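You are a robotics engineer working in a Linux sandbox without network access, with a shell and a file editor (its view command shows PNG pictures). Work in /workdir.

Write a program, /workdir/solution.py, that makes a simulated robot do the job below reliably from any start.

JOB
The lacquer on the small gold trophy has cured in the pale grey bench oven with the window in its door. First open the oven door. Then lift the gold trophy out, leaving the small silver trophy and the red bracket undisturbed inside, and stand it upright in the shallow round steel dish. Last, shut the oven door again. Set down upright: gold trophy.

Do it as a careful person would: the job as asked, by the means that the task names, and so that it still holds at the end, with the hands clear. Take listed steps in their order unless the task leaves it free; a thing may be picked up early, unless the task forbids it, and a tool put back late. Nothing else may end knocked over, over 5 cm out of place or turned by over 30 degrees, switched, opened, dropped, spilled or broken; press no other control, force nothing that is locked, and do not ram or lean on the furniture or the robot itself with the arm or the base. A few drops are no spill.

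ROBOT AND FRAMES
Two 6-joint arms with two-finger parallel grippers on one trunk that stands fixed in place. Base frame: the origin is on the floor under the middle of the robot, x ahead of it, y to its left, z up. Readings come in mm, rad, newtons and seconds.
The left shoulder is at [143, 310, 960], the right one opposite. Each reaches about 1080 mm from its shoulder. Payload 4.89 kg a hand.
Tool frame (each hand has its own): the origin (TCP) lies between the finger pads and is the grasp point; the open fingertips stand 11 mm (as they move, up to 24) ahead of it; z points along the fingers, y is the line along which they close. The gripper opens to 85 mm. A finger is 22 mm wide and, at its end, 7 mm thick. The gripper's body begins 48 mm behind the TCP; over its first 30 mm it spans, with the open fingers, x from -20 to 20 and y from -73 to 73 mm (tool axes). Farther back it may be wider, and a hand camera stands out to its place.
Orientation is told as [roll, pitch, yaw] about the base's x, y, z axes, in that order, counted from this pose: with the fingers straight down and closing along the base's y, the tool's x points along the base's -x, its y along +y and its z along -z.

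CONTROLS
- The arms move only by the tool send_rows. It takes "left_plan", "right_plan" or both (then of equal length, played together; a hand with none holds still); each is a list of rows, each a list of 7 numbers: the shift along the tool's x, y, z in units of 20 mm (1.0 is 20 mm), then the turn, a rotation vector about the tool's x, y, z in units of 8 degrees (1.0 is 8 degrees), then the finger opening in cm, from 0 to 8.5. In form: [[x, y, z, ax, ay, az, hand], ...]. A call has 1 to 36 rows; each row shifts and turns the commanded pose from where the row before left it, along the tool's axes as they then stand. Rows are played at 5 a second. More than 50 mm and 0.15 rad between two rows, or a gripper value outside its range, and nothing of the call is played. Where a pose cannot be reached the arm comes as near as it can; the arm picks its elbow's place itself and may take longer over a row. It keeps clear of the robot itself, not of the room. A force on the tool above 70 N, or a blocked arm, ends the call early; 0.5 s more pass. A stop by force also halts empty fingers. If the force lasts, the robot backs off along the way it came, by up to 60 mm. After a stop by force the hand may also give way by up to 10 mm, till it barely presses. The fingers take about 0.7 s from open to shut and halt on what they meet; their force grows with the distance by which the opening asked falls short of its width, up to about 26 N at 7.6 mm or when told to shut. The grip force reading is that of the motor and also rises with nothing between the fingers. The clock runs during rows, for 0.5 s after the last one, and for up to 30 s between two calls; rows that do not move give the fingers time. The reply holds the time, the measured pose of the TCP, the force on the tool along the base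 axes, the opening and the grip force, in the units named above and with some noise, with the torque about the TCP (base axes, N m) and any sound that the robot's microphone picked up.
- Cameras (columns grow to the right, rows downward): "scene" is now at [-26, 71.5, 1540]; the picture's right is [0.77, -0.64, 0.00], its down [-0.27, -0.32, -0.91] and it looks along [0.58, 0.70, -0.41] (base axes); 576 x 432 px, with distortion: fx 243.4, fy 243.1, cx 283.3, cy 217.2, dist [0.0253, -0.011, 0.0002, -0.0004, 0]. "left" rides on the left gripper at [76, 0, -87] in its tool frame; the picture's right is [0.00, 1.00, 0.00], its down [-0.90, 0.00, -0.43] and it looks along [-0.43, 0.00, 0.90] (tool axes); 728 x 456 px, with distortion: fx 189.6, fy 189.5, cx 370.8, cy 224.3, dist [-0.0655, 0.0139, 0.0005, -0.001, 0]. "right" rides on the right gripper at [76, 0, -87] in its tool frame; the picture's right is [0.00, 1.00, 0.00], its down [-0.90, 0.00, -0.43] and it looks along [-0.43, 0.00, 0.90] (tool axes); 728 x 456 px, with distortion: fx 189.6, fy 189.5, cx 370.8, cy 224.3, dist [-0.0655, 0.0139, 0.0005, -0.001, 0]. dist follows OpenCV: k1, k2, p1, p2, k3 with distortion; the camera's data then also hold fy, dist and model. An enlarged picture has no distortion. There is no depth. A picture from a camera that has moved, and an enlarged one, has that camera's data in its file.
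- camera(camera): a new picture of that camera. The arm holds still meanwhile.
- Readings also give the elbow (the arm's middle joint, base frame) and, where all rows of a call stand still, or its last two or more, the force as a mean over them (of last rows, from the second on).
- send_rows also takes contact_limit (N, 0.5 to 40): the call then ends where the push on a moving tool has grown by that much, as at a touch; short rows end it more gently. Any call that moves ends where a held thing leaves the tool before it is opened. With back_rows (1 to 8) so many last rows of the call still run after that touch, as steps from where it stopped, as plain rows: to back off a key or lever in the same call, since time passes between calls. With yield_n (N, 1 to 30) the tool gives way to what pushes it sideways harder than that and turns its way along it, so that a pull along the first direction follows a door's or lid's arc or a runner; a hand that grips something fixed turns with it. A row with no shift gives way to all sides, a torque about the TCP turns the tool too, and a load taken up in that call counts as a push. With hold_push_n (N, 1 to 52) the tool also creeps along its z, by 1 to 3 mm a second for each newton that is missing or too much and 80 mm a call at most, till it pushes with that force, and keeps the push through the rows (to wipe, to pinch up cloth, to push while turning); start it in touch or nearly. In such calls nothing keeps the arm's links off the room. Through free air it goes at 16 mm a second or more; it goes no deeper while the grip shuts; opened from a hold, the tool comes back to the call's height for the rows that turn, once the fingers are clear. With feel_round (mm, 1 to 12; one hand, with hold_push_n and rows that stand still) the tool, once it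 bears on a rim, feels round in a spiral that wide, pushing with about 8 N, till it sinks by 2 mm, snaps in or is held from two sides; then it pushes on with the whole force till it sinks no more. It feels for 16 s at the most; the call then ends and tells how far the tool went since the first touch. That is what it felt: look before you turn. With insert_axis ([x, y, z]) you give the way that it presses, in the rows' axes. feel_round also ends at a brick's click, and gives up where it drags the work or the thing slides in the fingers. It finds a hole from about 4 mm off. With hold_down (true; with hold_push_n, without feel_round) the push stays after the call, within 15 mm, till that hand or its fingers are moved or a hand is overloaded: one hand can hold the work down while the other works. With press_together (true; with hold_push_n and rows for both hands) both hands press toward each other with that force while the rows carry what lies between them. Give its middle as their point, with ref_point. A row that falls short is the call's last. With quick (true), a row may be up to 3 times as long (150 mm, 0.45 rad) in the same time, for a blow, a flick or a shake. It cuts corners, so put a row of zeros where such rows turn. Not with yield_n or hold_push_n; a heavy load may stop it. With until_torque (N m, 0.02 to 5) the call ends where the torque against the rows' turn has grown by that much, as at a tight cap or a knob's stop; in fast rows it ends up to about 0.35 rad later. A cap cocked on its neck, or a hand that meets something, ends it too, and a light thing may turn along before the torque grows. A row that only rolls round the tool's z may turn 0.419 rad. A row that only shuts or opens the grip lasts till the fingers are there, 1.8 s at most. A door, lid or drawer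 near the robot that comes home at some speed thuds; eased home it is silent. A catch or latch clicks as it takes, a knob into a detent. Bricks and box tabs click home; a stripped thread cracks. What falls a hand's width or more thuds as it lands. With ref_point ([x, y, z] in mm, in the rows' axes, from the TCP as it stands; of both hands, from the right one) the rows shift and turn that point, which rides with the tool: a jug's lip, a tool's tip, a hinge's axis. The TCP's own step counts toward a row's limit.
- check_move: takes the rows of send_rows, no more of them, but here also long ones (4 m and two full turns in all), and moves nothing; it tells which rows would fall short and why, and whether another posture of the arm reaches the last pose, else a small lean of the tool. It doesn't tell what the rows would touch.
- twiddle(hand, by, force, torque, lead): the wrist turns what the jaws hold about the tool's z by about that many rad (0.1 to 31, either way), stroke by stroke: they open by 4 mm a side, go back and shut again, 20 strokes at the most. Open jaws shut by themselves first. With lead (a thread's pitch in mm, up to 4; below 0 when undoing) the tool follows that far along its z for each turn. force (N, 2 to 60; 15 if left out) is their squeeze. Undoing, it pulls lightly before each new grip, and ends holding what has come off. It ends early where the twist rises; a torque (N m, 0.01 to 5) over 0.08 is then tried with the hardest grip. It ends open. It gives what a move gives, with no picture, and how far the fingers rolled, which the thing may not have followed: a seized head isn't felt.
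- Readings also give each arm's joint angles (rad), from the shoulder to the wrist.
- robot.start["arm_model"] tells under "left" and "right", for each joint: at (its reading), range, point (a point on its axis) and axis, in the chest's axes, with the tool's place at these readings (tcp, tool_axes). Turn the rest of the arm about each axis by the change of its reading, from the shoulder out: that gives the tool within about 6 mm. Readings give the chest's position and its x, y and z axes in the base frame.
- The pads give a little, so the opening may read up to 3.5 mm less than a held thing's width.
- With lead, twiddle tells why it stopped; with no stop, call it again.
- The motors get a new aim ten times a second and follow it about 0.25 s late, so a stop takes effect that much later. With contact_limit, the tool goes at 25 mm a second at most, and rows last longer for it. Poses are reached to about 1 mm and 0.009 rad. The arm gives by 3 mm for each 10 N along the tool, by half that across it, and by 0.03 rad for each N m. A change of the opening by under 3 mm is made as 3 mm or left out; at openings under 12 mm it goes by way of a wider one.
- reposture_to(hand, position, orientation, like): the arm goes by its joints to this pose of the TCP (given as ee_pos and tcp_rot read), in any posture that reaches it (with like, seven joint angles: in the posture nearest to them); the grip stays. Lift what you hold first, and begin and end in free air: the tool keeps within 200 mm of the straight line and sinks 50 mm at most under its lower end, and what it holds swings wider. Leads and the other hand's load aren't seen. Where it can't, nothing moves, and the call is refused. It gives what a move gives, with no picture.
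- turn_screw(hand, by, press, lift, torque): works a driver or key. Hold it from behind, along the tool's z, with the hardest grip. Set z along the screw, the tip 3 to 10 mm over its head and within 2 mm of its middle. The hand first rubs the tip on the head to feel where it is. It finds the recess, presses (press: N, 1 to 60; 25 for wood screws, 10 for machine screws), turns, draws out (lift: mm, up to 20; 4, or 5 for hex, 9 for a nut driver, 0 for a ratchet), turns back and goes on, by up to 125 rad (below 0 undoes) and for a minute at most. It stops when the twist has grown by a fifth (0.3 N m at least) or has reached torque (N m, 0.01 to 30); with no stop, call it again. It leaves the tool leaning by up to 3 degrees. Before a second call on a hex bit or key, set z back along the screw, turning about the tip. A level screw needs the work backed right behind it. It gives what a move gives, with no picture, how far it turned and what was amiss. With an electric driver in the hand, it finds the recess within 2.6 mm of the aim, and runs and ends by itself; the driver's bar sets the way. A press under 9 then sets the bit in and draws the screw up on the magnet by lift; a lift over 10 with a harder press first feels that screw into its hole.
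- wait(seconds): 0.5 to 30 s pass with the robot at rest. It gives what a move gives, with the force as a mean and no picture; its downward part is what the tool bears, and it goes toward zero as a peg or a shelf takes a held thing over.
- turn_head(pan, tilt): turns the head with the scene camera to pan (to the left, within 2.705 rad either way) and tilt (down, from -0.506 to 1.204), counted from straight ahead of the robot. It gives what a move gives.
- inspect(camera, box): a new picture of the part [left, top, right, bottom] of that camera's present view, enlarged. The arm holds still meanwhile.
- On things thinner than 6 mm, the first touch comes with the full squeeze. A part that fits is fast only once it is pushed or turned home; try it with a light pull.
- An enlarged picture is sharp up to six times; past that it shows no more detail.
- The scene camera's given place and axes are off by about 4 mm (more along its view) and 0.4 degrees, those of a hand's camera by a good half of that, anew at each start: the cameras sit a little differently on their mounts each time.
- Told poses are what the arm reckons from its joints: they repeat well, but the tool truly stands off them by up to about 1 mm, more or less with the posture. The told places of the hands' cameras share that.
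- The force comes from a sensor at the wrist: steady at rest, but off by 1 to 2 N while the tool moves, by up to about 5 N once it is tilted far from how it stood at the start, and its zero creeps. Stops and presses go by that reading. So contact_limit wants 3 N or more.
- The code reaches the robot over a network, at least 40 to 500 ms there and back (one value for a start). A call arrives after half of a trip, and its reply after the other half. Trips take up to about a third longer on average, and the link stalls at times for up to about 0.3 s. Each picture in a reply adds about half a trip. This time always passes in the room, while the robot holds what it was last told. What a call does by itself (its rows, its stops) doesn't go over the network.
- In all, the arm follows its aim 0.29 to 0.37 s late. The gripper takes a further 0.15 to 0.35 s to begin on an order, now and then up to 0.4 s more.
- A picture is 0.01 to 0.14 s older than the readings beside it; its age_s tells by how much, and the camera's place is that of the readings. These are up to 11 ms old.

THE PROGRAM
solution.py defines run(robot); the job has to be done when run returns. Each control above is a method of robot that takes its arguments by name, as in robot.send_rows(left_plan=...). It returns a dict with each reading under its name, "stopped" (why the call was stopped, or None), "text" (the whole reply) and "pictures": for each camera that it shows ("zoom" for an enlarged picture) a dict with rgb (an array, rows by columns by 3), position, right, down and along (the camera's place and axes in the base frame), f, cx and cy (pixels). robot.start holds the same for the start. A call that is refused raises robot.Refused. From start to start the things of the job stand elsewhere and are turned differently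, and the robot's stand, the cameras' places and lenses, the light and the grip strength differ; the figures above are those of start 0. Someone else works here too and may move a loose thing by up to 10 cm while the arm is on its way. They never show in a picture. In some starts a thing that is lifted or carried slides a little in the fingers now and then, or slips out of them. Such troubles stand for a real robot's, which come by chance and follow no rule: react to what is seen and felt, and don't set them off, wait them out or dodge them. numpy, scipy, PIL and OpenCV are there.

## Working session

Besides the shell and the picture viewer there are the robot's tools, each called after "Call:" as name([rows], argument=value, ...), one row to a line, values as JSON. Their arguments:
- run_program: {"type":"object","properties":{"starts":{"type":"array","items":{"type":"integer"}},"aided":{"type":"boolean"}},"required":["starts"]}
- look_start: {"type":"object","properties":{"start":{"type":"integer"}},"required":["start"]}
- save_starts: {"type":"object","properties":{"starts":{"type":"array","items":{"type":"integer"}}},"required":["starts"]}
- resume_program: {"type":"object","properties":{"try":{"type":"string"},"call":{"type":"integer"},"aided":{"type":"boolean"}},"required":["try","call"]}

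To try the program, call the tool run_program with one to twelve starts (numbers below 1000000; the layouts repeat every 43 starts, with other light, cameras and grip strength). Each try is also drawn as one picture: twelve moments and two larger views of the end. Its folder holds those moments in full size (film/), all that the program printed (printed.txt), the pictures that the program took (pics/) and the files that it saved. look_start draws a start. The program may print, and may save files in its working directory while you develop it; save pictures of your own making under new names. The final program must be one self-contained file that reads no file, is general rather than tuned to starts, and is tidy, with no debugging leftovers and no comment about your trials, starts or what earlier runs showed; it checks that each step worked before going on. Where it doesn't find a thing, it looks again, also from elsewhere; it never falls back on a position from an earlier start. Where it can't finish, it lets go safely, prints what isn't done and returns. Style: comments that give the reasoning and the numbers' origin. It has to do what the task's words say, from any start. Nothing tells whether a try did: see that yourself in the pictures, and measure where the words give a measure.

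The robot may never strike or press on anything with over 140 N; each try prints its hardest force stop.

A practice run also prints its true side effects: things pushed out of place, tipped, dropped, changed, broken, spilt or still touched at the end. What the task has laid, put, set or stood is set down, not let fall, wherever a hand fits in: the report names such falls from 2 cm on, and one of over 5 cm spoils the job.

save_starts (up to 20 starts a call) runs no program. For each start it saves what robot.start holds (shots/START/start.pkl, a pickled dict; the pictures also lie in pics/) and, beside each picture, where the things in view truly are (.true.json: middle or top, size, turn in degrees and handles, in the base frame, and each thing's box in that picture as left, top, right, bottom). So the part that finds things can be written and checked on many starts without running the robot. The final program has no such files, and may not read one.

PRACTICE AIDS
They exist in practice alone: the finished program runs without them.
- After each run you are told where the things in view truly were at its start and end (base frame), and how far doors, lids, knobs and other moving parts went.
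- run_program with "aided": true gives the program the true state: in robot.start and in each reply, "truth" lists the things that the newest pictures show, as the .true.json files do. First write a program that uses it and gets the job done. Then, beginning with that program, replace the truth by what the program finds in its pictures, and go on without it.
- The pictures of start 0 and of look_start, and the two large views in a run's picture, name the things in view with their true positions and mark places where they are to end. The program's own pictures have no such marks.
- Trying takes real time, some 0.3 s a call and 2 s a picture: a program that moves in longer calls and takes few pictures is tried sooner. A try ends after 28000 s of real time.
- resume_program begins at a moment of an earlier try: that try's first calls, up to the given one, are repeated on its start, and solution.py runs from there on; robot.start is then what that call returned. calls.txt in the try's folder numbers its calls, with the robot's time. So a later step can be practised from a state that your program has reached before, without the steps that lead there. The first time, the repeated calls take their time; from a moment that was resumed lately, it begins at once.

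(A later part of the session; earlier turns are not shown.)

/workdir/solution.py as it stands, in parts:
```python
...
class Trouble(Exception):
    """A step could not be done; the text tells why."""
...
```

```bash
cd /workdir && cat dev/src/2_room.py dev/src/3_plan.py
```

```text
# ---------------------------------------------------------------------------
# Shapes.  The robot is a set of balls [x, y, z, radius]; the room is a distance
# field.  The robot's outline was gauged by touch and holds to about 2 mm.
# ---------------------------------------------------------------------------

def balls(centres, radius):
    return np.c_[np.reshape(centres, (-1, 3)), np.full(np.size(centres) // 3, float(radius))]


def finger_tip(opening):
    """How far the fingertips stand ahead of the TCP."""
    return np.interp(opening, [0, 25, 55, 85], [24, 23, 19, 11])


def hand_balls(opening):
    """Gripper, camera and last wrist joint in the tool's frame."""
    half, tip = opening / 2, finger_tip(opening)
    knuckle = np.array([half + 25, tip - 50])
    heel = np.array([np.interp(opening, [0, 25, 85], [57, 62, 62]), np.interp(opening, [0, 85], [-63, -88])])
    quarter = [(7.5, half + 3.5, tip - 3.5, 4.5), (5.5, half + 5.5, tip - 11, 6),
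               (4.5, half + 6.8, tip - 21, 7), (4.5, half + 7, tip - 31, 7),
               (6, half + 16, tip - 41, 8), (6, *knuckle, 8)]
    quarter += [(6, *(knuckle + share * (heel - knuckle)), 7) for share in (0.33, 0.67, 1)]
    middle = [(0, half + 2, tip - 54, 15), (0, half / 2 + 8, tip / 2 - 62, 17.5), (0, 15, -72, 19.5),
              (0, 26, -90, 19.5), (-41, 5, -96, 13), (-41, 5, -111, 13)]
    return np.vstack([
        [np.multiply(ball, (x, y, 1, 1)) for ball in quarter for x in (1, -1) for y in (1, -1)],
        [np.multiply(ball, (1, y, 1, 1)) for ball in middle for y in (1, -1)],
        balls([(x, y, z) for x, z in ((78, -90), (89, -106), (74, -111)) for y in (5, -5)], 10),
        balls([(44, 0, -112), (60, 0, -106)], 13),
        balls(ring(24, -108, 8), 14), balls([(0, 0, z) for z in (-130, -152, -174)], 38.5),
        balls([(0, 0, z) for z in (-200, -228, -256)], 41.5), balls(ring(25, -284, 8), 17)])


HAND_TABLE = np.array([hand_balls(opening) for opening in range(86)])


def arm_balls(links, ahead):
    """Centres and radii of the balls from the shoulder to the second wrist joint."""
    shoulder, elbow, wrist1, wrist2, out, neck = links
    upper = (elbow + (WRIST_OFFSET - WRIST_1) * out - shoulder) / UPPER_ARM
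    fore = (wrist1 - elbow) / FOREARM
    across = np.cross(neck, ahead)
    parts = [(shoulder + 0 * out + k * UP, 82) for k in (0, -80)] + [(shoulder - 120 * out, 86)]
    parts += [(shoulder - 135 * out + k * upper, 54) for k in (110, 160, 210, 260, 310)]
    parts += [(shoulder - 122 * out + k * upper, 86) for k in (50, 372, 408)]
    parts += [(elbow - 16 * out + k * fore, 70) for k in (-15, 30, 78)]
    parts += [(elbow + k * fore, 42) for k in (150, 185, 220, 255)]
    parts += [(wrist1 + 5 * out + k * fore, 60.5) for k in (-63, -28, 7)]
    parts += [(wrist2 + k * out, 40) for k in (30, 60)] + [(wrist2 + k * neck, 41.5) for k in (-14, 16, 46)]
    parts += [(wrist2 - 42 * neck + u * ahead + v * across, 17) for u, v, _ in ring(25, 0, 8)]
    return np.stack([centre for centre, _ in parts], -2), np.array([radius for _, radius in parts], float)


# The trophies meet the fingers as a plain cone, from the block to the rim.
TROPHY_HEIGHT, FOOT_RADIUS, RIM_RADIUS = 104.0, 14.0, 23.3
TROPHY_BALLS = np.vstack([balls(ring(8.5, 5, 4), 5.5), balls(ring(17.5, 98, 8), 6.5),
                          [(0, 0, z, FOOT_RADIUS + 0.09 * z) for z in (20, 38, 58, 80)]])
DISH_RADIUS, DISH_HEIGHT, DISH_FLOOR = 62.0, 27.0, 4.0
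SHELF = 96.0
HANDLE = np.array([-35.0, -330.0, 0.0])  # the upright bar, with the door shut
DOOR_STOP = np.radians(110)

# Boxes (low corner, high corner) in the oven's frame.
DOOR_BOXES = [((0, -360, 18), (24, 0, 330))]
HANDLE_BOXES = [((-40, -335, 112), (-30, -325, 252)), ((-40, -335, 112), (0, -325, 126)),
                ((-40, -335, 238), (0, -325, 252))]
FIXED_BOXES = [
    ((-180, -3000, -900), (600, 3000, 0)),  # bench
    ((27, -30, 0), (380, 0, 330)), ((26, -510, 0), (380, -330, 330)),  # sides
    ((27, -510, 300), (380, 0, 330)), ((30, -510, 0), (380, 0, SHELF)),  # roof; shelf and all below it
    ((345, -3000, 0), (600, 3000, 2000)), ((220, -200, 330), (380, 0, 400)),  # back and wall; flue
    ((-4, -462, 173), (27, -408, 227)), ((8, -480, 42), (27, -390, 78)),  # dial and buttons, with a margin
    # Keep out of the rest of the bench, where other people's things stand.
    ((50, -3000, 0), (600, -705, 90)), ((120, -3000, 0), (600, -770, 330)), ((-180, -3000, 0), (600, -1010, 170)),
    ((-130, 210, 0), (600, 3000, 30)), ((50, 310, 0), (600, 3000, 260))]
TRUNK = (np.array([-80.0, 0.0, 300.0]), np.array([-80.0, 0.0, 1560.0]), 150.0)  # with the head


def corner_distance(*gaps):
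    """Signed distance to a shape that is bounded on its own along each of several axes."""
    outside = sum(np.maximum(gap, 0) ** 2 for gap in gaps)
    return np.sqrt(outside) + np.minimum(np.maximum.reduce(gaps), 0)


def box_distance(points, low, high):
    return corner_distance(*(np.maximum(a - p, p - b) for p, a, b in zip(points, low, high)))


def rod_distance(points, start, end, radius):
    along, offset = end - start, points - start
    share = np.clip(dot(offset, along) / dot(along, along), 0, 1)
    return np.linalg.norm(offset - share[..., None] * along, axis=-1) - radius


def turned(points, origin, angle):
    """Points [x, y, z] as seen from a frame that stands at origin and is turned about z."""
    x, y = points[0] - np.float32(origin[0]), points[1] - np.float32(origin[1])
    c, s = np.float32(np.cos(angle)), np.float32(np.sin(angle))
    return c * x + s * y, c * y - s * x, points[2]


def trophy_distance(points, foot):
    x, y, z = (p - np.float32(f) for p, f in zip(points, foot))
    radius = FOOT_RADIUS + (RIM_RADIUS - FOOT_RADIUS) * np.clip(z / (TROPHY_HEIGHT - 3), 0, 1)
    return corner_distance(np.hypot(x, y) - radius, np.maximum(-z, z - TROPHY_HEIGHT))


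@dataclass
class Room:
    """What is known of the place.  The things are given in the oven's frame."""
    origin: np.ndarray  # of the oven's frame, in the base frame
    yaw: float
    door: float = 0.0  # how far it is open; may be one angle for each pose tested
    gold: np.ndarray = None  # the middle of its foot
    silver: np.ndarray = None
    bracket: np.ndarray = None  # x, y and turn
    dish: np.ndarray = None  # the middle of its floor
    handle_held: bool = False
    parked: dict = field(default_factory=dict)  # joint angles of the arms as they stand

    def to_base(self, points):
        return self.origin + np.asarray(points, float) @ turn_z(self.yaw).T

    def to_oven(self, points):
        return (np.asarray(points, float) - self.origin) @ turn_z(self.yaw)

    def distance(self, points):
        """From points of the base frame, shaped (poses, balls, 3), to the nearest thing."""
        points = np.ascontiguousarray(np.moveaxis(self.to_oven(points), -1, 0), np.float32)
        on_door = turned(points, (0, 0), -np.reshape(self.door, (-1, 1)))
        found = [box_distance(points, *box) for box in FIXED_BOXES]
        found += [box_distance(on_door, *box) for box in DOOR_BOXES + HANDLE_BOXES[self.handle_held:]]
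        found += [trophy_distance(points, foot) for foot in (self.gold, self.silver) if foot is not None]
        if self.bracket is not None:
            local = turned(points, self.bracket, self.bracket[2])
            found.append(box_distance(local, (-40, -20, SHELF), (40, 20, SHELF + 45)))
        if self.dish is not None:
            x, y, z = turned(points, self.dish, 0)
            found.append(corner_distance(np.hypot(x, y) - DISH_RADIUS, z - DISH_HEIGHT))
        return np.minimum.reduce(found)

    def gaps(self, posture, poses, opening, load=None):
        """The room that each part of an arm has at each pose, and the pose's slack.

        load: balls in the tool's frame for what the hand carries.
        """
        _, links, slack = inverse(posture, poses)
        axes = tool_axes(posture, poses)
        hand = HAND_TABLE[np.broadcast_to(np.round(opening).astype(int), len(poses))]
        if load is not None:
            hand = np.concatenate([hand, np.broadcast_to(load, (len(poses), *load.shape[-2:]))], 1)
        on_hand = poses[:, None, :3] + hand[..., :3] @ axes.transpose(0, 2, 1)
        on_arm, arm_radii = arm_balls(links, axes[..., 2])
        centres = np.concatenate([on_hand, on_arm], 1)
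        radii = np.r_[hand[0, :, 3], arm_radii]
        to_room = self.distance(centres) - radii

        # The robot guards against meeting itself, so a sample of the balls is
        # enough here to keep the plan from running into that guard.
        rods = [TRUNK]
        if OTHER[posture.hand] in self.parked:
            tcp, _, other = forward(OTHER[posture.hand], self.parked[OTHER[posture.hand]])
            rods += [(other.shoulder - 125 * other.out, other.elbow - 118 * other.out, 90),
                     (other.elbow, other.wrist1, 70), (other.wrist2, other.wrist2 + WRIST_2 * other.neck, 70),
                     (other.wrist2 + WRIST_2 * other.neck, tcp, 90)]
        some = np.flatnonzero(radii > 38)[::2]
        some = np.r_[some, 0, 3, 32, 35, 50]  # with fingertips, heels and camera
        to_robot = np.minimum.reduce([rod_distance(centres[:, some], *rod) for rod in rods]) - radii[some]
        near_wrist = [32, 35, 44, 47, 50, 53, 64, 66]  # heels, the box under the hand, camera, flange
        own = [(links.elbow, links.wrist1, 62), (links.shoulder - 125 * links.out, links.elbow - 118 * links.out, 70)]
        to_own = np.minimum.reduce([rod_distance(centres[:, near_wrist], a[:, None], b[:, None], radius)
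                                    for a, b, radius in own]) - radii[near_wrist]
        return np.c_[to_room, to_robot - 5, to_own, slack]

    def clearance(self, posture, poses, opening, load=None):
        return self.gaps(posture, poses, opening, load).min(1)


# ---------------------------------------------------------------------------
# Paths.  A path is an array of poses; gaps is a function as Room.gaps of poses.
# ---------------------------------------------------------------------------

POSE_SCALE = np.array([1, 1, 1, 220, 220, 140.0])  # how far a turn by 1 rad moves the hand's parts
LEAST_ROOM = 1.0  # no path is taken that has less


def lengths(steps):
    return np.linalg.norm(steps * POSE_SCALE, axis=-1)


def straight(start, goal, step):
    return np.linspace(start, goal, int(lengths(goal - start) / step) + 2)


def respace(path, steps):
    """The same path with its poses apart by about steps, given for each old pose."""
    steps = np.broadcast_to(steps, len(path))
    count = np.r_[0, np.cumsum(lengths(np.diff(path, axis=0)) * (1 / steps[1:] + 1 / steps[:-1]) / 2)]
    marks = np.linspace(0, count[-1], int(count[-1]) + 3)
    return np.array([np.interp(marks, count, column) for column in path.T]).T


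def explore(gaps, start, goal, floor, rounds):
    """A rough path with at least floor of room, from two random trees, or None."""
    def free_for(lines):
        """How many poses of each line are free, counted from its beginning."""
        free = gaps(lines.reshape(-1, 6)).min(1).reshape(lines.shape[:2]) >= floor
        return np.cumprod(free, axis=1).sum(1)

    def branch(tree, node):
        return [] if node < 0 else branch(tree, parents[tree][node]) + [nodes[tree][node]]

    nodes, parents, tried = [start[None], goal[None]], [[-1], [-1]], set()
    margin = np.array([250, 250, 200, 0.7, 0.5, 0.5])
    low, high = np.minimum(start, goal) - margin, np.maximum(start, goal) + margin
    for turn in range(rounds):
        tree = turn % 2
        apart, nearest = cKDTree(nodes[1] * POSE_SCALE).query(nodes[0] * POSE_SCALE)
        order = np.argsort(apart * RANDOM.uniform(1, 2, len(apart)))
        pairs = [(a, nearest[a]) for a in order[:200] if (a, nearest[a]) not in tried][:4]
        tried.update(pairs)
        for a, b in pairs:
            line = straight(nodes[0][a], nodes[1][b], 10)
            if free_for(line[None])[0] == len(line):
                return np.array(branch(0, a) + branch(1, b)[::-1])
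        # Half of the aims lie anywhere, half near the tree, where a narrow way is found sooner.
        own = nodes[tree]
        aims = np.r_[RANDOM.uniform(low, high, (50, 6)),
                     own[RANDOM.integers(len(own), size=50)] + RANDOM.normal(0, 40, (50, 6)) / POSE_SCALE]
        roots = cKDTree(own * POSE_SCALE).query(aims * POSE_SCALE)[1]
        steps = aims - own[roots]
        steps *= (RANDOM.uniform(2, 14, len(aims)) / lengths(steps))[:, None]
        lines = own[roots, None] + np.arange(1, 6)[:, None] * steps[:, None]
        reached = free_for(lines)
        grown = np.flatnonzero(reached)
        nodes[tree] = np.r_[own, lines[grown, reached[grown] - 1]]
        parents[tree] += list(roots[grown])
    return None


def relax(gaps, path, rounds):
    """Pull a path taut while all that is near pushes it away (Newton's method).

    The push grows with the fourth power of nearness: in the open the path keeps
    some 40 mm off, and in a narrow place it takes the middle.
    """
    def nearness(gap):
        soft = np.sqrt((gap + 6) ** 2 + 16)
        distance = (gap + 6 + soft) / 2
        cost = 0.08 * (40 / distance) ** 4
        return cost, -4 * cost / soft, 20 * cost / soft ** 2

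    def energy(path, spans, shares):
        taut = (lengths(np.diff(path, axis=0)) ** 2 / spans).sum() / 2
        return taut + shares @ nearness(gaps(path[1:-1]))[0].sum(1)

    path = respace(path, 15.0)
    for _ in range(rounds):
        path = respace(path, np.clip(gaps(path).min(1), 7, 30))
        inner, count = path[1:-1], len(path) - 2
        steps = np.diff(path, axis=0) * POSE_SCALE
        spans = np.linalg.norm(steps, axis=1) + 1e-6
        shares = (spans[1:] + spans[:-1]) / 2
        nudges = np.r_[np.zeros((1, 6)), np.diag(0.5 / POSE_SCALE)]
        probed = gaps((inner + nudges[:, None]).reshape(-1, 6)).reshape(7, count, -1)
        slopes = np.clip((probed[1:] - probed[0]) / 0.5, -8, 8)  # a joint's angle may jump
        _, push, stiffness = (term * shares[:, None] for term in nearness(probed[0]))
        headings = steps / spans[:, None]
        gradient = np.einsum("inm,nm->ni", slopes, push) + headings[:-1] - headings[1:]
        blocks = np.einsum("inm,jnm,nm->nij", slopes, slopes, stiffness)
        along = headings[:-1] + headings[1:]  # poses must not slide along the path, past a narrow place
        blocks += along[:, :, None] * along[:, None] * (1 + 10 * np.einsum("nii->n", blocks))[:, None, None]
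        chain = np.diag(1 / spans[1:] + 1 / spans[:-1] + 1e-4) - np.diag(1 / spans[1:-1], 1) - np.diag(1 / spans[1:-1], -1)
        hessian = np.kron(chain, np.eye(6)).reshape(count, 6, count, 6)
        hessian[range(count), :, range(count), :] += blocks
        shift = -np.linalg.solve(hessian.reshape(6 * count, -1), gradient.ravel()).reshape(count, 6)
        shift = np.pad(shift / POSE_SCALE, ((1, 1), (0, 0))) * min(1, 40 / (np.abs(shift).max() + 1e-9))
        better = min((path + size * shift for size in (1.5, 0.6, 0.2, 0.05)), key=lambda p: energy(p, spans, shares))
        path, moved = better, lengths(better - path).max()
        if moved < 0.1:
            break
    return path


def find_path(gaps, start, goal, tries=3):
    """A smooth path with much room, its poses the closer the less room they have; or None."""
    ends = gaps(np.array([start, goal])).min()
    best, best_room = None, min(LEAST_ROOM, ends - 1)
    for _ in range(tries):
        # Searching among slightly shrunken obstacles widens the narrow ways; relax restores the room.
        rough = explore(gaps, start, goal, min(ends, 14) - 5, rounds=120)
        if rough is None:
            continue
        path = relax(gaps, rough, rounds=30)
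        room = gaps(respace(path, 3.0)).min()
        if room > best_room:
            best, best_room = path, room
        if room > min(0.7 * ends, 8):
            break
    return None if best is None else respace(best, np.clip(1.2 * gaps(best).min(1), 5, 30))


def evolve(merit, low, high, first=600, rounds=14):
    """The best values between low and high for merit, and their merit."""
    low, high = np.array(low, float), np.array(high, float)
    values = RANDOM.uniform(low, high, (first, len(low)))
    merits = merit(values)
    for spread in np.geomspace(0.12, 0.004, rounds):
        best = np.argsort(-merits)[:14]
        values, merits = values[best], merits[best]
        # Differences between good values lead along the narrow valleys.
        a, b, c = values[RANDOM.integers(len(values), size=(3, 140))]
        young = a + RANDOM.normal(0, 0.6, (140, 1)) * (b - c) + RANDOM.normal(0, spread, a.shape) * (high - low)
        young = np.clip(young, low, high)
        values, merits = np.r_[values, young], np.r_[merits, merit(young)]
    return values[merits.argmax()], merits.max()


def comfort(room):
    """What so much room is worth: much at first, little beyond a finger's width."""
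    return np.where(room > 0, -30 / (np.abs(room) + 2), -15 + room)


# ---------------------------------------------------------------------------
# Grasps
# ---------------------------------------------------------------------------

POSTURES = [Posture(hand, back, over) for back in (False, True) for hand in SIDE for over in (True, False)]
GRIP_WIDTH = 40.0  # about where the fingers stand on the trophy

# height: above its foot, where the tool's axis meets the trophy's.  short: how
# far the TCP stays short of that point.  opening: of the fingers on the way in.
Grasp = namedtuple("Grasp", "posture yaw pitch roll height short opening")


def grasp_poses(room, grasp, foot, yaw=None):
    """The poses that hold a trophy standing at foot; the fields of grasp may be arrays."""
    yaw = room.yaw + (grasp.yaw if yaw is None else yaw)
    yaw, pitch, roll, height, short = np.broadcast_arrays(yaw, grasp.pitch, grasp.roll, grasp.height, grasp.short)
    ahead = np.stack([np.cos(yaw) * np.cos(pitch), np.sin(yaw) * np.cos(pitch), -np.sin(pitch)], -1)
    position = room.to_base(foot) + height[..., None] * UP - short[..., None] * ahead
    return np.concatenate([position, np.stack([yaw, pitch, roll], -1)], -1)


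def tilt_of(roll):
    """How far a roll tilts the line along which the fingers close."""
    return roll - np.pi * np.round(roll / np.pi)


def insecurity(grasp):
    """What speaks against a grasp, in the units of comfort.

    The pads should cover the cup well, close level, and be above the trophy's
    centre of weight.  They are 22 mm wide and end 21 mm beyond the TCP.
    """
    tilt = np.abs(tilt_of(grasp.roll))
    upper_pad = grasp.height + RIM_RADIUS * np.sin(tilt)
    return ((np.maximum(grasp.short - 3, 0) / 12) ** 3 + (tilt / 0.14) ** 2
            + (np.maximum(upper_pad - 92, 0) / 16) ** 4 + (np.maximum(78 - grasp.height, 0) / 45) ** 2)


def best_grasp(room, posture, target=None):
    """The best grasp of the gold trophy in a posture, and its merit.

    With a target, the same hold must be able to stand the trophy there.
    """
    emptied = replace(room, gold=None)

    def merit(values):
        grasp = Grasp(posture, *values.T[:6])
        worth = comfort(room.clearance(posture, grasp_poses(room, grasp, room.gold), grasp.opening))
        if target is not None:
            there = grasp_poses(room, grasp, target, yaw=values[:, 6])
            worth += comfort(emptied.clearance(posture, there, np.maximum(grasp.opening, 60)))
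        return worth - insecurity(grasp)

    found = []
    for roll in (0, np.pi, -np.pi):  # the camera may be above or below the hand
        values, worth = evolve(merit, [-1.35, -0.45, roll - 0.3, 25, -4, 44, -1.4],
                               [1.35, 0.8, roll + 0.3, 110, 22, 85, 1.4])
        found.append((Grasp(posture, *values[:6]), worth))
    return max(found, key=lambda pair: pair[1])


# ---------------------------------------------------------------------------
# The door
# ---------------------------------------------------------------------------

HANDLE_OPENING = 30.0  # 10 mm on each side of the bar, and a finger still fits between bar and door
HANDLE_MIDDLE = 182.0

# poses: where the hand holds the bar at each of the door's angles.
Swing = namedtuple("Swing", "posture angles poses merit")


def swing_for(room, posture, pitch, angles):
    """The best way for one hand to hold the bar over these angles, as far as it can.

    The round bar turns freely in the pads, so the hand's yaw is free at each
    angle; dynamic programming picks the smooth course with the most room.
    """
    yaws = room.yaw + np.arange(-2.6, 1.3, 0.06)
    poses = np.zeros((len(angles), len(yaws), 6))
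    poses[..., :3] = room.to_base([turn_z(-angle) @ HANDLE + HANDLE_MIDDLE * UP for angle in angles])[:, None]
    poses[..., 3], poses[..., 4] = yaws, pitch
    swinging = replace(room, door=np.repeat(angles, len(yaws)), handle_held=True)
    rooms = swinging.clearance(posture, poses.reshape(-1, 6), HANDLE_OPENING).reshape(poses.shape[:2])
    worth = np.where(rooms > 3, comfort(rooms) - pitch, -np.inf)  # a level hand pulls best
    jump = np.abs(np.subtract.outer(np.arange(len(yaws)), np.arange(len(yaws))))
    toll = np.where(jump <= 2, 0.15 * jump ** 2, np.inf)
    total, links = worth[0], []
    for row in worth[1:]:
        options = total - toll
        if not np.isfinite(options.max(1) + row).any():
            break
        links.append(options.argmax(1))
        total = options.max(1) + row
    if not np.isfinite(total).any():
        return Swing(posture, angles[:0], poses[:0, 0], -np.inf)
    course = [total.argmax()]
    for link in links[::-1]:
        course.insert(0, link[course[0]])
    return Swing(posture, angles[:len(course)], poses[range(len(course)), course], total.max() / len(course))


def swings(room, goal):
    """The ways to swing the door toward the angle goal, the farthest and roomiest first."""
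    angles = np.linspace(room.door, goal, int(abs(goal - room.door) / 0.04) + 2)
    found = [swing_for(room, posture, pitch, angles)
             for posture in POSTURES if not posture.back for pitch in (0.0, 0.3, 0.6, 0.9)]
    # A change of posture takes a little time, so the arm's first one wins a tie.
    return sorted((swing for swing in found if len(swing.angles) > 1),
                  key=lambda swing: -0.3 * len(swing.angles) - swing.merit + 0.3 * swing.posture.over)
```

```bash
cd /workdir && cat dev/src/5_body.py dev/src/6_job.py dev/logged.py dev/aided.py dev/build.py dev/off.py dev/cam.py
```

```text
# ---------------------------------------------------------------------------
# Driving the arms
# ---------------------------------------------------------------------------

def home_pose(posture):
    """A pose in free air, above the oven's height, from which an arm sets out."""
    side = SIDE[posture.hand]
    if posture.back:  # leaning backward the arm only reaches far out or high up
        return np.array([640.0, 250.0 * side, 1500.0, -0.2 * side, 0.5, 0.0])
    return np.array([450.0, 270.0 * side, 1370.0, 0.0, 0.4, 0.0])


def home_joints(posture):
    return inverse(posture, home_pose(posture)[None])[0][0]


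class Arm:
    """One arm.  Rows are steps from the pose last commanded, so that is kept here."""

    def __init__(self, body, hand):
        self.body, self.hand = body, hand
        self.posture = Posture(hand, False, False)  # as it stands at the start, fingers down
        self.opening = 85.0
        self.position, self.axes = self.measured()

    def reading(self, name):
        return self.body.reply[f"{self.hand}_{name}"]

    def measured(self):
        return np.array(self.reading("ee_pos"), float), axes_from_orientation(self.reading("tcp_rot"))

    def joints(self):
        return np.delete(self.reading("joint angles"), 2)  # the third of the seven never moves

    def width(self):
        return self.reading("gripper_width")

    def pose(self):
        near = [0, 0, 0, 0, 0, -SIDE[self.hand] * self.joints()[5]]
        return pose_of(self.posture, self.position, self.axes, near)

    def follow(self, path, opening=None, **options):
        """Go through these poses, one row each.  False if the arm was stopped on the way."""
        if opening is not None:
            self.opening = float(opening)
        rows = []
        for position, axes in zip(path[:, :3], tool_axes(self.posture, path)):
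            turn = Rotation.from_matrix(self.axes.T @ axes).as_rotvec(degrees=True)
            rows.append([*((position - self.position) @ self.axes / 20), *(turn / 8), self.opening / 10])
            self.position, self.axes = position, axes
        for part in np.array_split(rows, (len(rows) + 35) // 36):
            reply = self.body.call("send_rows", **{f"{self.hand}_plan": part.tolist()}, **options)
            if reply["stopped"] or "out of reach" in reply["text"]:
                self.position, self.axes = self.measured()  # the robot goes on from where it stopped
                return False
        return True

    def grip(self, opening):
        self.follow(np.tile(self.pose(), (3, 1)), opening)

    def reposture(self, joints):
        position, axes, _ = forward(self.hand, joints)
        self.body.call("reposture_to", hand=self.hand, position=position.tolist(),
                       orientation=orientation_from_axes(axes).tolist(), like=np.insert(joints, 2, 0).tolist())
        self.position, self.axes = position, axes
        if np.abs(self.joints() - joints).max() > 0.2:
            raise Trouble(f"the {self.hand} arm did not take the posture asked")

    def change_posture(self, posture):
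        """From its home pose in one posture to that in another."""
        if posture.back != self.posture.back:
            # Stand the arm upright, swing it round by the outside, away from the
            # head, and lean it over.  The wrist's joints keep their sense in this.
            leaned = Posture(self.hand, posture.back, not self.posture.over)
            start, goal = home_joints(self.posture), home_joints(leaned)
            front = goal if self.posture.back else start
            upright = [np.r_[q0, 0.0, 0.5, front[3:]] for q0 in (start[0], goal[0])]
            for a, b in zip([start, *upright], [*upright, goal]):
                for joints in np.linspace(a, b, int(np.abs(b - a).max() / 1.0) + 2)[1:]:
                    self.reposture(joints)
            self.posture = leaned
        if posture != self.posture:
            self.reposture(home_joints(posture))
            self.posture = posture


class Body:
    """The robot with its newest readings."""

    def __init__(self, robot):
        self.robot, self.reply = robot, robot.start
        self.arms = {hand: Arm(self, hand) for hand in SIDE}

    def call(self, control, **arguments):
        try:
            self.reply = getattr(self.robot, control)(**arguments)
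        except self.robot.Refused as refusal:
            raise Trouble(f"{control} was refused: {refusal}") from refusal
        return self.reply


# ---------------------------------------------------------------------------
# The job
# ---------------------------------------------------------------------------

WIDE_OPEN = DOOR_STOP - np.radians(1)
# Places to stand the trophy between two grasps: the front of the shelf, and the bench before the oven.
RESTING_PLACES = ([(x, y, SHELF) for x in (62, 100, 140, 180) for y in (-180, -220, -140, -260, -100)]
                  + [(-70, -230, 0), (-70, -150, 0)])


def load_of(room, grasp):
    """The held trophy as balls in the tool's frame."""
    pose = grasp_poses(room, grasp, np.zeros(3))
    centres = (room.to_base(np.zeros(3)) + TROPHY_BALLS[:, :3] - pose[:3]) @ tool_axes(grasp.posture, pose)
    return np.c_[centres, TROPHY_BALLS[:, 3]]


class Job:
    def __init__(self, robot):
        self.body = Body(robot)
        self.arms = self.body.arms
        self.room = None

    # -- moving --------------------------------------------------------------

    def now(self, **changes):
        """The room with the arms as they stand."""
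        return replace(self.room, parked={hand: arm.joints() for hand, arm in self.arms.items()}, **changes)

    def path(self, posture, start, goal, opening, load=None):
        room = self.now(gold=None) if load is not None else self.now()
        return find_path(lambda poses: room.gaps(posture, poses, opening, load), start, goal)

    def drive(self, arm, path, load=None):
        """Follow a path; where there is little room, stop at the first touch."""
        room = self.now(gold=None)
        narrow = room.clearance(arm.posture, path[1:], arm.width(), load) < 8
        narrow = np.convolve(narrow, np.ones(5))[2:-2] > 0
        for part in np.split(np.arange(len(narrow)), np.flatnonzero(np.diff(narrow)) + 1):
            options = {"contact_limit": 9} if narrow[part[0]] else {}
            if not arm.follow(path[1:][part], **options):
                return False
        return True

    def go(self, arm, goal, load=None):
        for _ in range(3):
            if lengths(goal - arm.pose()) < 1:
                return
            path = self.path(arm.posture, arm.pose(), goal, arm.width(), load)
            if path is None:
                raise Trouble(f"no free way for the {arm.hand} arm")
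            if self.drive(arm, path, load):
                return
        raise Trouble(f"the {arm.hand} arm was stopped again and again")

    def park(self, arm):
        """Bring an arm home, leaning forward, where it is out of the other's way."""
        self.go(arm, home_pose(arm.posture))
        if arm.posture.back:
            arm.change_posture(Posture(arm.hand, False, not arm.posture.over))

    def take(self, posture):
        """The arm for this posture, ready in it, with the other arm parked."""
        self.park(self.arms[OTHER[posture.hand]])
        arm = self.arms[posture.hand]
        if arm.posture != posture:
            self.go(arm, home_pose(arm.posture))
            arm.change_posture(posture)
        return arm

    def raise_arms(self):
        """From the start pose straight up and in, then tip the hands toward the bench."""
        for arm in self.arms.values():
            home = home_pose(arm.posture)
            start = np.r_[arm.position, 0, np.pi / 2, 0]
            above = np.r_[home[:3] + (-50, 0, 10), start[3:]]
            if not arm.follow(np.r_[straight(start, above, 30)[1:], straight(above, home, 30)[1:]]):
                raise Trouble(f"the {arm.hand} arm could not be raised")

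    # -- the door ------------------------------------------------------------

    def at_home(self, **changes):
        """The room as it will be when each arm in turn finds the other parked."""
        parked = {hand: home_joints(arm.posture._replace(back=False)) for hand, arm in self.arms.items()}
        return replace(self.room, parked=parked, **changes)

    def swing_door(self, goal):
        """Take the handle, swing the door as far toward goal as one hand can, and let go."""
        options = swings(self.at_home(), goal)
        if not options:
            raise Trouble("the door's handle is out of reach")
        swing = options[0]
        arm = self.take(swing.posture)
        arm.grip(HANDLE_OPENING)
        self.go(arm, swing.poses[0])
        arm.grip(0)
        poses = swing.poses
        for _ in range(3):
            poses[1:-1, 3] = (poses[:-2, 3] + 2 * poses[1:-1, 3] + poses[2:, 3]) / 4
        path = respace(poses, np.interp(swing.angles, [0.03, 0.15], [2.5, 20]))
        arm.follow(path[1:])
        self.room.door = swing.angles[-1]
        arm.grip(HANDLE_OPENING)
        return arm

    # -- the trophy ----------------------------------------------------------

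    def set_down_pose(self, grasp, foot):
        """The pose with the most room in which this hold stands the trophy at foot, and that room."""
        poses = grasp_poses(self.room, grasp, foot, yaw=np.arange(-1.5, 1.5, 0.02))
        rooms = self.at_home(gold=None).clearance(grasp.posture, poses, max(grasp.opening, 52))
        best = np.argmax(np.minimum(rooms, 30) - 2 * np.abs(poses[:, 3] - self.room.yaw))
        return poses[best], rooms[best]

    def resting_places(self, grasp):
        """Places that this hold can reach and from which another grasp leads to the dish, best first."""
        room, found = self.at_home(gold=None), []
        for foot in np.array(RESTING_PLACES, float):
            around = room.to_base(foot + [[0, 0, 40], [0, 0, 80]])[None]
            if room.distance(around).min() < 39 or self.set_down_pose(grasp, foot)[1] < 5:
                continue
            there = replace(room, gold=foot)
            merit = max(best_grasp(there, posture, room.dish)[1] for posture in POSTURES if not posture.back)
            found.append((merit, foot))
            if merit > -3.5 or len(found) == 6:
                break
        return [foot for merit, foot in sorted(found, key=lambda pair: -pair[0]) if merit > -12]

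    def fetch_plans(self):
        """Ways to move the trophy, best first: a grasp and where to stand it."""
        room = self.at_home()

        def search(posture, target):
            found = best_grasp(room, posture, target)
            if -30 < found[1] < -4:  # near the limit it pays to search longer
                found = max([found] + [best_grasp(room, posture, target) for _ in range(3)], key=lambda pair: pair[1])
            return found

        options = [(*search(posture, room.dish), True) for posture in POSTURES if not posture.back]
        if max(merit for _, merit, _ in options) < -5:
            # Taking it twice is slower and gives more chances to go wrong, so it must gain something.
            for posture in POSTURES:
                grasp, merit = search(posture, None)
                options.append((grasp, merit - 3 - 0.7 * posture.back, False))
        for grasp, merit, direct in sorted(options, key=lambda option: -option[1]):
            pose = grasp_poses(room, grasp, room.gold)
            if room.clearance(grasp.posture, pose[None], grasp.opening)[0] < 1.5:
                continue
            for foot in [room.dish] if direct else self.resting_places(grasp)[:2]:
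                if self.set_down_pose(grasp, foot)[1] > 3:
                    yield grasp, foot, direct

    def carry_path(self, room, grasp, start, foot):
        """From the trophy's place, held, to just above foot; or None."""
        load = load_of(room, grasp)

        def gaps(poses):
            return replace(room, gold=None).gaps(grasp.posture, poses, GRIP_WIDTH, load)

        def raised(pose, least):
            offsets, _ = evolve(lambda d: np.minimum(gaps(pose + d).min(1), 9) - 0.1 * lengths(d),
                                [-5, -5, least, -0.02, -0.02, -0.02], [5, 5, least + 8, 0.02, 0.02, 0.02], 100, 4)
            return pose + offsets

        end = self.set_down_pose(grasp, foot)[0]
        above = end + [0, 0, DISH_HEIGHT + 10, 0, 0, 0] if foot is room.dish else raised(end, 5)
        path = find_path(gaps, raised(start, 5), above)
        return None if path is None else np.r_[straight(start, path[0], 3)[:-1], path]

    def fetch_once(self):
        room = self.at_home()
        for grasp, foot, direct in self.fetch_plans():
            pose = grasp_poses(room, grasp, room.gold)
            way_in = find_path(lambda poses: room.gaps(grasp.posture, poses, grasp.opening), home_pose(grasp.posture), pose)
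            way_out = None if way_in is None else self.carry_path(room, grasp, pose, foot)
            if way_out is not None:
                break
        else:
            raise Trouble("no hand can reach the gold trophy without disturbing something")
        arm = self.take(grasp.posture)
        arm.grip(grasp.opening)
        self.go(arm, pose)
        arm.grip(0)
        if not 28 < arm.width() < 50:
            raise Trouble("missed")
        load = load_of(self.room, grasp)
        if not self.drive(arm, way_out, load):
            raise Trouble("carry stopped")
        end = self.set_down_pose(grasp, foot)[0]
        near = end + [0, 0, 4, 0, 0, 0]
        arm.follow(straight(arm.pose(), near, 8)[1:])
        arm.follow(straight(near, end - [0, 0, 8, 0, 0, 0], 1)[1:], contact_limit=3)
        arm.grip(max(grasp.opening, 52))
        self.room.gold = np.array(foot)
        self.go(arm, home_pose(arm.posture))
        return direct

    def run(self):
        self.raise_arms()
        self.find_oven()
        self.swing_door(WIDE_OPEN)
        try:
            for _ in range(3):
                self.survey()
                if self.fetch_once():
                    break
        except Trouble as trouble:
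            print("NOT DONE:", trouble)
        self.park(self.swing_door(0.0))


def run(robot):
    Job(robot).run()


# ---- development only: logging
import time as _time, json as _json
np.set_printoptions(precision=1,suppress=True,linewidth=170)
_LOG=open('log.txt','w')
def log(*a): print(*a,file=_LOG,flush=True)
def _nm(p): return p.hand[0].upper()+' B'[p.back]+'uo'[p.over]
def _gs(g): return '%s y%3.0f p%3.0f r%4.0f h%3.0f s%2.0f w%2.0f'%(_nm(g.posture),*np.degrees(g[1:4]),*g[4:7])
_N=[0]; _TRUTH={}
_call=Body.call
def _truth(r):
    tr=[t for t in r.get('truth',[]) if t['name']=='trophy']
    for t in r.get('truth',[]):
        if t['name']!='trophy': _TRUTH[t['name']]=t
    if len(tr)==2: _TRUTH['gold'],_TRUTH['silver']=tr
    elif len(tr)==1 and 'silver' in _TRUTH:
        _TRUTH['silver' if np.linalg.norm(np.subtract(tr[0]['centre'],_TRUTH['silver']['centre']))<20 else 'gold']=tr[0]
def call(self,control,**a):
    r=_call(self,control,**a); _N[0]+=1; _truth(r)
    ex=[l for l in r['text'].split('\n') if not l.startswith(('left_','right_','chest','head','clock','stopped')) and 'joints allow' not in l]
    h='left' if 'left_plan' in a or a.get('hand')=='left' else 'right'
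    if control in('send_rows','reposture_to'):
        log('  #%d %.0fs %s %s n%d %s'%(_N[0],r['clock'],h[0],control[:4],len(a.get(h+'_plan',[])),'cl' if 'contact_limit' in a else ''),np.array(r[h+'_ee_pos']),'F',r[h+'_force'],'w',r[h+'_gripper_width'],('STOP '+r['stopped'][:110]) if r['stopped'] else '',' | '.join(ex)[:220])
    return r
Body.call=call
def _wrap(cls,name,show):
    f=getattr(cls,name)
    def g(self,*a,**k):
        t=_time.process_time(); r=f(self,*a,**k); log(name,show(self,r,*a),'%.1fs'%(_time.process_time()-t)); return r
    setattr(cls,name,g)
_fp=find_path
def find_path(gaps,start,goal,*a,**k):
    t=_time.process_time(); p=_fp(gaps,start,goal,*a,**k); e=gaps(np.array([start,goal]))
    log(' path ends',e.min(1),e.argmin(1),None if p is None else 'n%d room %.1f'%(len(p),gaps(respace(p,3.)).min()),'%.1fs'%(_time.process_time()-t)); return p
_plans=Job.fetch_plans
def fetch_plans(self,*a):
    for p in _plans(self,*a):
        log('PLAN',_gs(p[0]),*p[1:]); yield p
Job.fetch_plans=fetch_plans


def find_oven(self):
    _truth(self.body.robot.start)
    for c in ('scene','left','right'): self.body.call('camera',camera=c)
    door=_TRUTH['curing oven door']
    piv=np.array(door['pivot'],float); dd=np.array(door['handles'][0])-piv
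    ang=np.arctan2(dd[1],dd[0])-np.arctan2(-330,-36); ang=np.radians(round(np.degrees(ang)/15)*15)
    self.room=Room(piv,ang); self.survey()
def survey(self):
    r=self.room; T=_TRUTH
    foot=lambda t: r.to_oven([*t['centre'][:2],t['foot_top_z'][0]])
    r.gold,r.silver=foot(T['gold']),foot(T['silver'])
    r.dish=foot(T['steel parts dish'])+[0,0,DISH_FLOOR]
    if 'powdered bracket' in T: r.bracket=np.r_[foot(T['powdered bracket'])[:2],np.radians(T['powdered bracket']['yaw'])-r.yaw]
    log('survey',r.gold,T['gold']['tilt'],r.silver,r.bracket,r.dish)
Job.find_oven,Job.survey=find_oven,survey
import glob,sys
src=''.join(open(f).read() for f in sorted(glob.glob('/workdir/dev/src/*.py')))
open('/workdir/dev/sol.py','w').write(src)
if len(sys.argv)>1:
    extra=''.join(open('/workdir/dev/'+f).read() for f in sys.argv[1:] if f!='final')
    open('/workdir/solution.py','w').write(src+extra)
import sys,json,time,os; sys.path.insert(0,'/workdir/dev')
os.environ['OMP_NUM_THREADS']=os.environ['OPENBLAS_NUM_THREADS']='1'
from sol import *
np.set_printoptions(precision=2,suppress=True,linewidth=170)
LL=json.load(open('/workdir/dev/layouts.json'))
def room_of(k,door=109):
    L=LL[str(k)]; b=L['bracket']
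    return Room(np.array(L['piv']),np.radians(L['ang']),np.radians(door),np.r_[L['gold'][:2],SHELF],np.r_[L['silver'][:2],SHELF],None if b is None else np.r_[b[:2],np.radians(b[2])],np.r_[L['dish'][:2],DISH_FLOOR])
def nm(p): return p.hand[0].upper()+' B'[p.back]+'uo'[p.over]
def gs(g): return '%s y%3.0f p%3.0f r%4.0f h%3.0f s%2.0f w%2.0f'%(nm(g.posture),*np.degrees(g[1:4]),*g[4:])
import json,cv2,numpy as np
np.set_printoptions(precision=1,suppress=True,linewidth=160)
def load(path):
    c=json.load(open(path+'.json'))
    for k in ('position','right','down','along','dist'):
        if k in c: c[k]=np.array(c[k],float)
    c['rgb']=cv2.imread(path+'.png')[:,:,::-1].copy()
    return c
def ray(c,u,v):
    x=np.array([(u-c['cx'])/c['f'],(v-c['cy'])/c.get('fy',c['f'])])
    if 'dist' in c:
        x=cv2.undistortPointsIter(x.reshape(1,1,2),np.eye(3),c['dist'],None,None,(3,50,1e-9)).ravel()
    d=x[0]*c['right']+x[1]*c['down']+c['along']
    return d/np.linalg.norm(d)
def proj(c,P):
    P=np.atleast_2d(P)-c['position']
    X=np.c_[P@c['right'],P@c['down'],P@c['along']]
    K=np.array([[c['f'],0,c['cx']],[0,c.get('fy',c['f']),c['cy']],[0,0,1]])
    return cv2.projectPoints(X,np.zeros(3),np.zeros(3),K,c.get('dist',np.zeros(5)))[0].reshape(-1,2)
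def tri(obs):
    A=np.zeros((3,3));b=np.zeros(3)
    for c,u,v in obs:
        d=ray(c,u,v);M=np.eye(3)-np.outer(d,d);A+=M;b+=M@c['position']
    X=np.linalg.solve(A,b)
    return X,[float(np.round(np.linalg.norm(np.cross(X-c['position'],ray(c,u,v))),1)) for c,u,v in obs]
def plane(c,u,v,ax,val):
    d=ray(c,u,v);t=(val-c['position'][ax])/d[ax];return c['position']+t*d
```

```bash
cd /workdir && python3 - <<'E'
p='dev/src/5_body.py'
s=open(p).read()
s=s.replace('''            self.reply = getattr(self.robot, control)(**arguments)
        except self.robot.Refused as refusal:
            raise Trouble(f"{control} was refused: {refusal}") from refusal
        return self.reply
''','''            reply = getattr(self.robot, control)(**arguments)
        except self.robot.Refused as refusal:
            raise Trouble(f"{control} was refused: {refusal}") from refusal
        self.reply = {**self.reply, **reply}  # a picture's reply has no readings
        return reply
''')
open(p,'w').write(s)
E
python3 dev/build.py logged.py aided.py && python3 -c "import ast;ast.parse(open('solution.py').read())"
```

```text
(no output)
```

Call:
run_program(starts=[1,22], aided=true)

```text
start 1: the program ran to its end; ended at 110 s after 28 calls; force stops 0; side effects: none; picture: runs/025_start1/film.png
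truly, at the start (base frame, mm): curing oven door middle [815.0, 30.0, 1074.0], turned to 0.0 degrees (shut 0.0, open 110.0); trophy middle [884.0, -20.0, 1048.0], turned -155.0 degrees; steel parts dish middle [823.0, -395.0, 913.0], turned 85.0 degrees; trophy middle [1021.0, -70.0, 1048.0], turned 153.0 degrees; powdered bracket middle [999.0, 130.0, 1018.0], turned -60.0 degrees; curing oven heat dial middle [818.0, -225.0, 1100.0], turned to 0.0 degrees (shut 0.0, open 90.0)
truly, at the end (base frame, mm): curing oven door middle [815.0, 30.0, 1074.0], turned to 0.0 degrees (shut 0.0, open 110.0); trophy middle [823.0, -395.0, 956.0], turned -140.0 degrees; steel parts dish middle [823.0, -395.0, 913.0], turned 85.0 degrees; trophy middle [1021.0, -70.0, 1048.0], turned 153.0 degrees; powdered bracket middle [999.0, 130.0, 1018.0], turned -60.0 degrees
truly, parts that move: curing oven door turns from 0 (shut) to 110 (open) degrees: 0 at the start, 0 to 108.9 on the way, 0 at the end; curing oven heat dial turns from 0 (shut) to 90 (open) degrees: 0 at the start, 0 to 0 on the way, 0 at the end; curing oven start button slides from 0 (shut) to 5 (open) mm: -0 at the start, -0 to -0 on the way, -0 at the end; curing oven stop button slides from 0 (shut) to 5 (open) mm: -0 at the start, -0 to -0 on the way, -0 at the end; paint shaker start button slides from 0 (shut) to 5 (open) mm: -0 at the start, -0 to -0 on the way, -0 at the end; paint shaker stop button slides from 0 (shut) to 5 (open) mm: -0 at the start, -0 to -0 on the way, -0 at the end; shaker cradle slides from -15 (shut) to 15 (open) mm: -0 at the start, -0 to -0 on the way, -0 at the end; shaker clamp arm turns from 0 (shut) to 100 (open) degrees: -0 at the start, -0 to -0 on the way, -0 at the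 end

start 22: the program did not end by itself; ended at 35 s after 11 calls; force stops 0; side effects: none; picture: runs/025_start22/film.png
truly, at the start (base frame, mm): curing oven door middle [815.0, -21.0, 1074.0], turned to 0.0 degrees (shut 0.0, open 110.0); trophy middle [1046.0, 4.0, 1048.0], turned 143.0 degrees; steel parts dish middle [740.0, -293.0, 913.0], turned 65.0 degrees; trophy middle [978.0, -128.0, 1048.0], turned 36.0 degrees; powdered bracket middle [949.0, 25.0, 1018.0], turned 160.0 degrees; curing oven heat dial middle [818.0, -275.0, 1100.0], turned to 0.0 degrees (shut 0.0, open 90.0); curing oven start button middle [821.0, -250.0, 960.0], slid to -0.0 (shut 0.0, open 5.0); curing oven stop button middle [821.0, -300.0, 960.0], slid to -0.0 (shut 0.0, open 5.0)
truly, at the end (base frame, mm): curing oven door middle [629.0, 207.0, 1074.0], turned to 109.2 degrees (shut 0.0, open 110.0); trophy middle [1046.0, 4.0, 1048.0], turned 143.0 degrees; steel parts dish middle [740.0, -293.0, 913.0], turned 65.0 degrees; trophy middle [978.0, -128.0, 1048.0], turned 36.0 degrees; powdered bracket middle [949.0, 25.0, 1018.0], turned 160.0 degrees; tarnished bolt middle [710.0, 398.0, 910.0], turned -90.0 degrees; tarnished bolt middle [760.0, 398.0, 910.0], turned -90.0 degrees; tarnished bolt middle [810.0, 398.0, 910.0], turned -90.0 degrees
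truly, parts that move: curing oven door turns from 0 (shut) to 110 (open) degrees: 0 at the start, 0 to 109.2 on the way, 109.2 at the end; curing oven heat dial turns from 0 (shut) to 90 (open) degrees: 0 at the start, 0 to 0 on the way, 0 at the end; curing oven start button slides from 0 (shut) to 5 (open) mm: -0 at the start, -0 to -0 on the way, -0 at the end; curing oven stop button slides from 0 (shut) to 5 (open) mm: -0 at the start, -0 to -0 on the way, -0 at the end
```

```bash
cd /workdir && cat runs/025_start1/log.txt; echo; cat runs/025_start22/log.txt; cat runs/025_start22/printed.txt | tail -20; ls runs/025_start22
```

```text
  #1 4s l send n14  [ 450.   269.9 1370.3] F [0.6, -0.2, 1.2] w 85.3  
  #2 8s r send n15  [ 450.1 -270.6 1370. ] F [-3.7, 1.6, -0.3] w 85.3  
survey [  81. -230.   96.] 0 [ 218. -280.   96.] [196. -80.  -1.] [  20. -605.    4.]
  #6 13s l send n3  [ 450.1  270.  1370.3] F [0.3, -0.2, 1.4] w 30.3  
 path ends [70.6  9.7] [140  10] n31 room 8.2 0.6s
  #7 20s l send n30  [ 767.7 -120.5 1082.1] F [0.5, -0.5, 1.9] w 30.3  
  #8 22s l send n3  [ 767.8 -120.  1082.3] F [1.0, 1.4, 2.5] w 9.5  
  #9 28s l send n23  [ 545.7    0.5 1082.3] F [0.6, 1.3, 0.9] w 9.5  
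  #10 33s l send n23  [ 502.1  350.2 1082.9] F [-4.0, 3.8, 3.3] w 9.5  
  #11 35s l send n3  [ 502.1  350.6 1081.8] F [-0.7, 3.4, -0.1] w 29.9  
survey [  81. -230.   96.] 0 [ 218. -280.   96.] [196. -80.  -1.] [  20. -605.    4.]
PLAN R u y-14 p 28 r   0 h 82 s 4 w85 [  20. -605.    4.] True
 path ends [70.6 19.8] [140   6] n23 room 19.5 0.5s
 path ends [ 9.  13.5] [81 78] n23 room 9.0 0.6s
 path ends [ 9.7 70.6] [ 11 140] n31 room 8.7 0.8s
  #12 46s l send n30  [ 450.3  269.6 1369.8] F [1.4, -0.3, 1.2] w 29.9  
  #13 47s r send n3  [ 450.3 -270.2 1370. ] F [-3.1, 0.8, -0.6] w 85.3  
 path ends [70.6 19.8] [140   6] n23 room 19.4 0.5s
  #14 53s r send n22  [ 880.5  -18.4 1080.9] F [-2.9, 0.5, -1.0] w 85.3  
  #15 56s r send n3  [ 880.5  -19.  1080.9] F [-2.7, -0.1, -1.2] w 43.5  
  #16 58s r send n5 cl [ 871.6  -15.1 1096.3] F [-2.7, 0.7, -3.6] w 43.5  
  #17 63s r send n21  [ 819.6 -394.6 1025.9] F [-3.0, 0.7, -2.4] w 43.5  
  #18 65s r send n5  [ 820.  -394.7  992.4] F [-3.0, 0.8, -2.4] w 43.5  
  #19 67s r send n13 cl [ 819.6 -394.9  988.8] F [-2.9, 0.7, -0.2] w 43.5 STOP stopped in row 8 (right hand): the force on the tool changed by as much as was asked; the commanded pose now l 
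  #20 69s r send n3  [ 819.6 -395.   988.8] F [-2.7, 1.0, -0.2] w 84.7  
 path ends [19.6 70.6] [  7 140] n22 room 19.2 0.5s
  #21 75s r send n21  [ 450.4 -272.8 1371.1] F [-3.0, 1.2, -0.3] w 84.7  
  #22 78s l send n3  [ 450.2  269.7 1370. ] F [1.0, -0.3, 0.8] w 29.9  
 path ends [70.6  9.7] [140  11] n29 room 8.8 1.0s
  #23 86s l send n28  [ 502.4  350.4 1082.7] F [-0.5, 4.1, 0.1] w 29.9  
  #24 88s l send n3  [ 501.9  350.6 1082.7] F [-3.0, 5.2, -0.2] w 9.5  
  #25 93s l send n23  [ 546.     0.2 1083.2] F [0.4, 2.1, 2.8] w 9.5  
  #26 99s l send n23  [ 767.7 -119.8 1083.3] F [-4.5, -0.1, 1.2] w 9.5  heard: click
  #27 101s l send n3  [ 767.7 -119.8 1083.3] F [0.2, -0.5, 1.2] w 29.9  
 path ends [ 9.7 70.6] [ 10 140] n35 room 8.1 0.6s
  #28 109s l send n34  [ 449.7  270.4 1369.9] F [1.1, -1.1, 1.2] w 29.9  

  #1 4s l send n15  [ 449.6  270.3 1370.8] F [-1.0, -0.4, 2.5] w 85.2  
  #2 8s r send n16  [ 449.3 -269.6 1370.3] F [0.6, 0.5, 0.8] w 85.2  
survey [ 243. -156.   96.] 0 [ 175. -288.   96.] [ 146.  -135.     2.8] [ -63. -453.    4.]
  #6 12s l send n3  [ 449.9  270.1 1370.5] F [-1.2, -0.5, 1.8] w 30.0  
 path ends [70.6  9.7] [140  10] n34 room 8.3 0.6s
  #7 20s l send n33  [ 768.2 -169.8 1082.5] F [-1.0, -0.5, 2.1] w 30.0  
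  #8 22s l send n3  [ 768.  -170.2 1082.6] F [-0.6, -2.4, 3.0] w 9.6  
  #9 27s l send n23  [ 545.1  -48.8 1082.5] F [0.0, -1.2, 3.3] w 9.6  
  #10 32s l send n23  [ 502.9  301.3 1082.9] F [2.4, -1.7, 6.5] w 9.6  
  #11 34s l send n3  [ 503.   301.4 1082.9] F [1.3, -0.6, 1.6] w 30.0  
survey [ 243. -156.   96.] 0 [ 175. -288.   96.] [ 146.  -135.     2.8] [ -63. -453.    4.]
PLAN RBu y 12 p 17 r  -2 h 79 s 2 w83 [  62. -260.   96.] False
 path ends [93.8 13. ] [140 144] None 9.1s
PLAN RBo y 19 p-12 r   0 h100 s15 w68 [ 180. -220.   96.] False
calls.txt
film
film.png
log.txt
pics
printed.txt
solution.py
```

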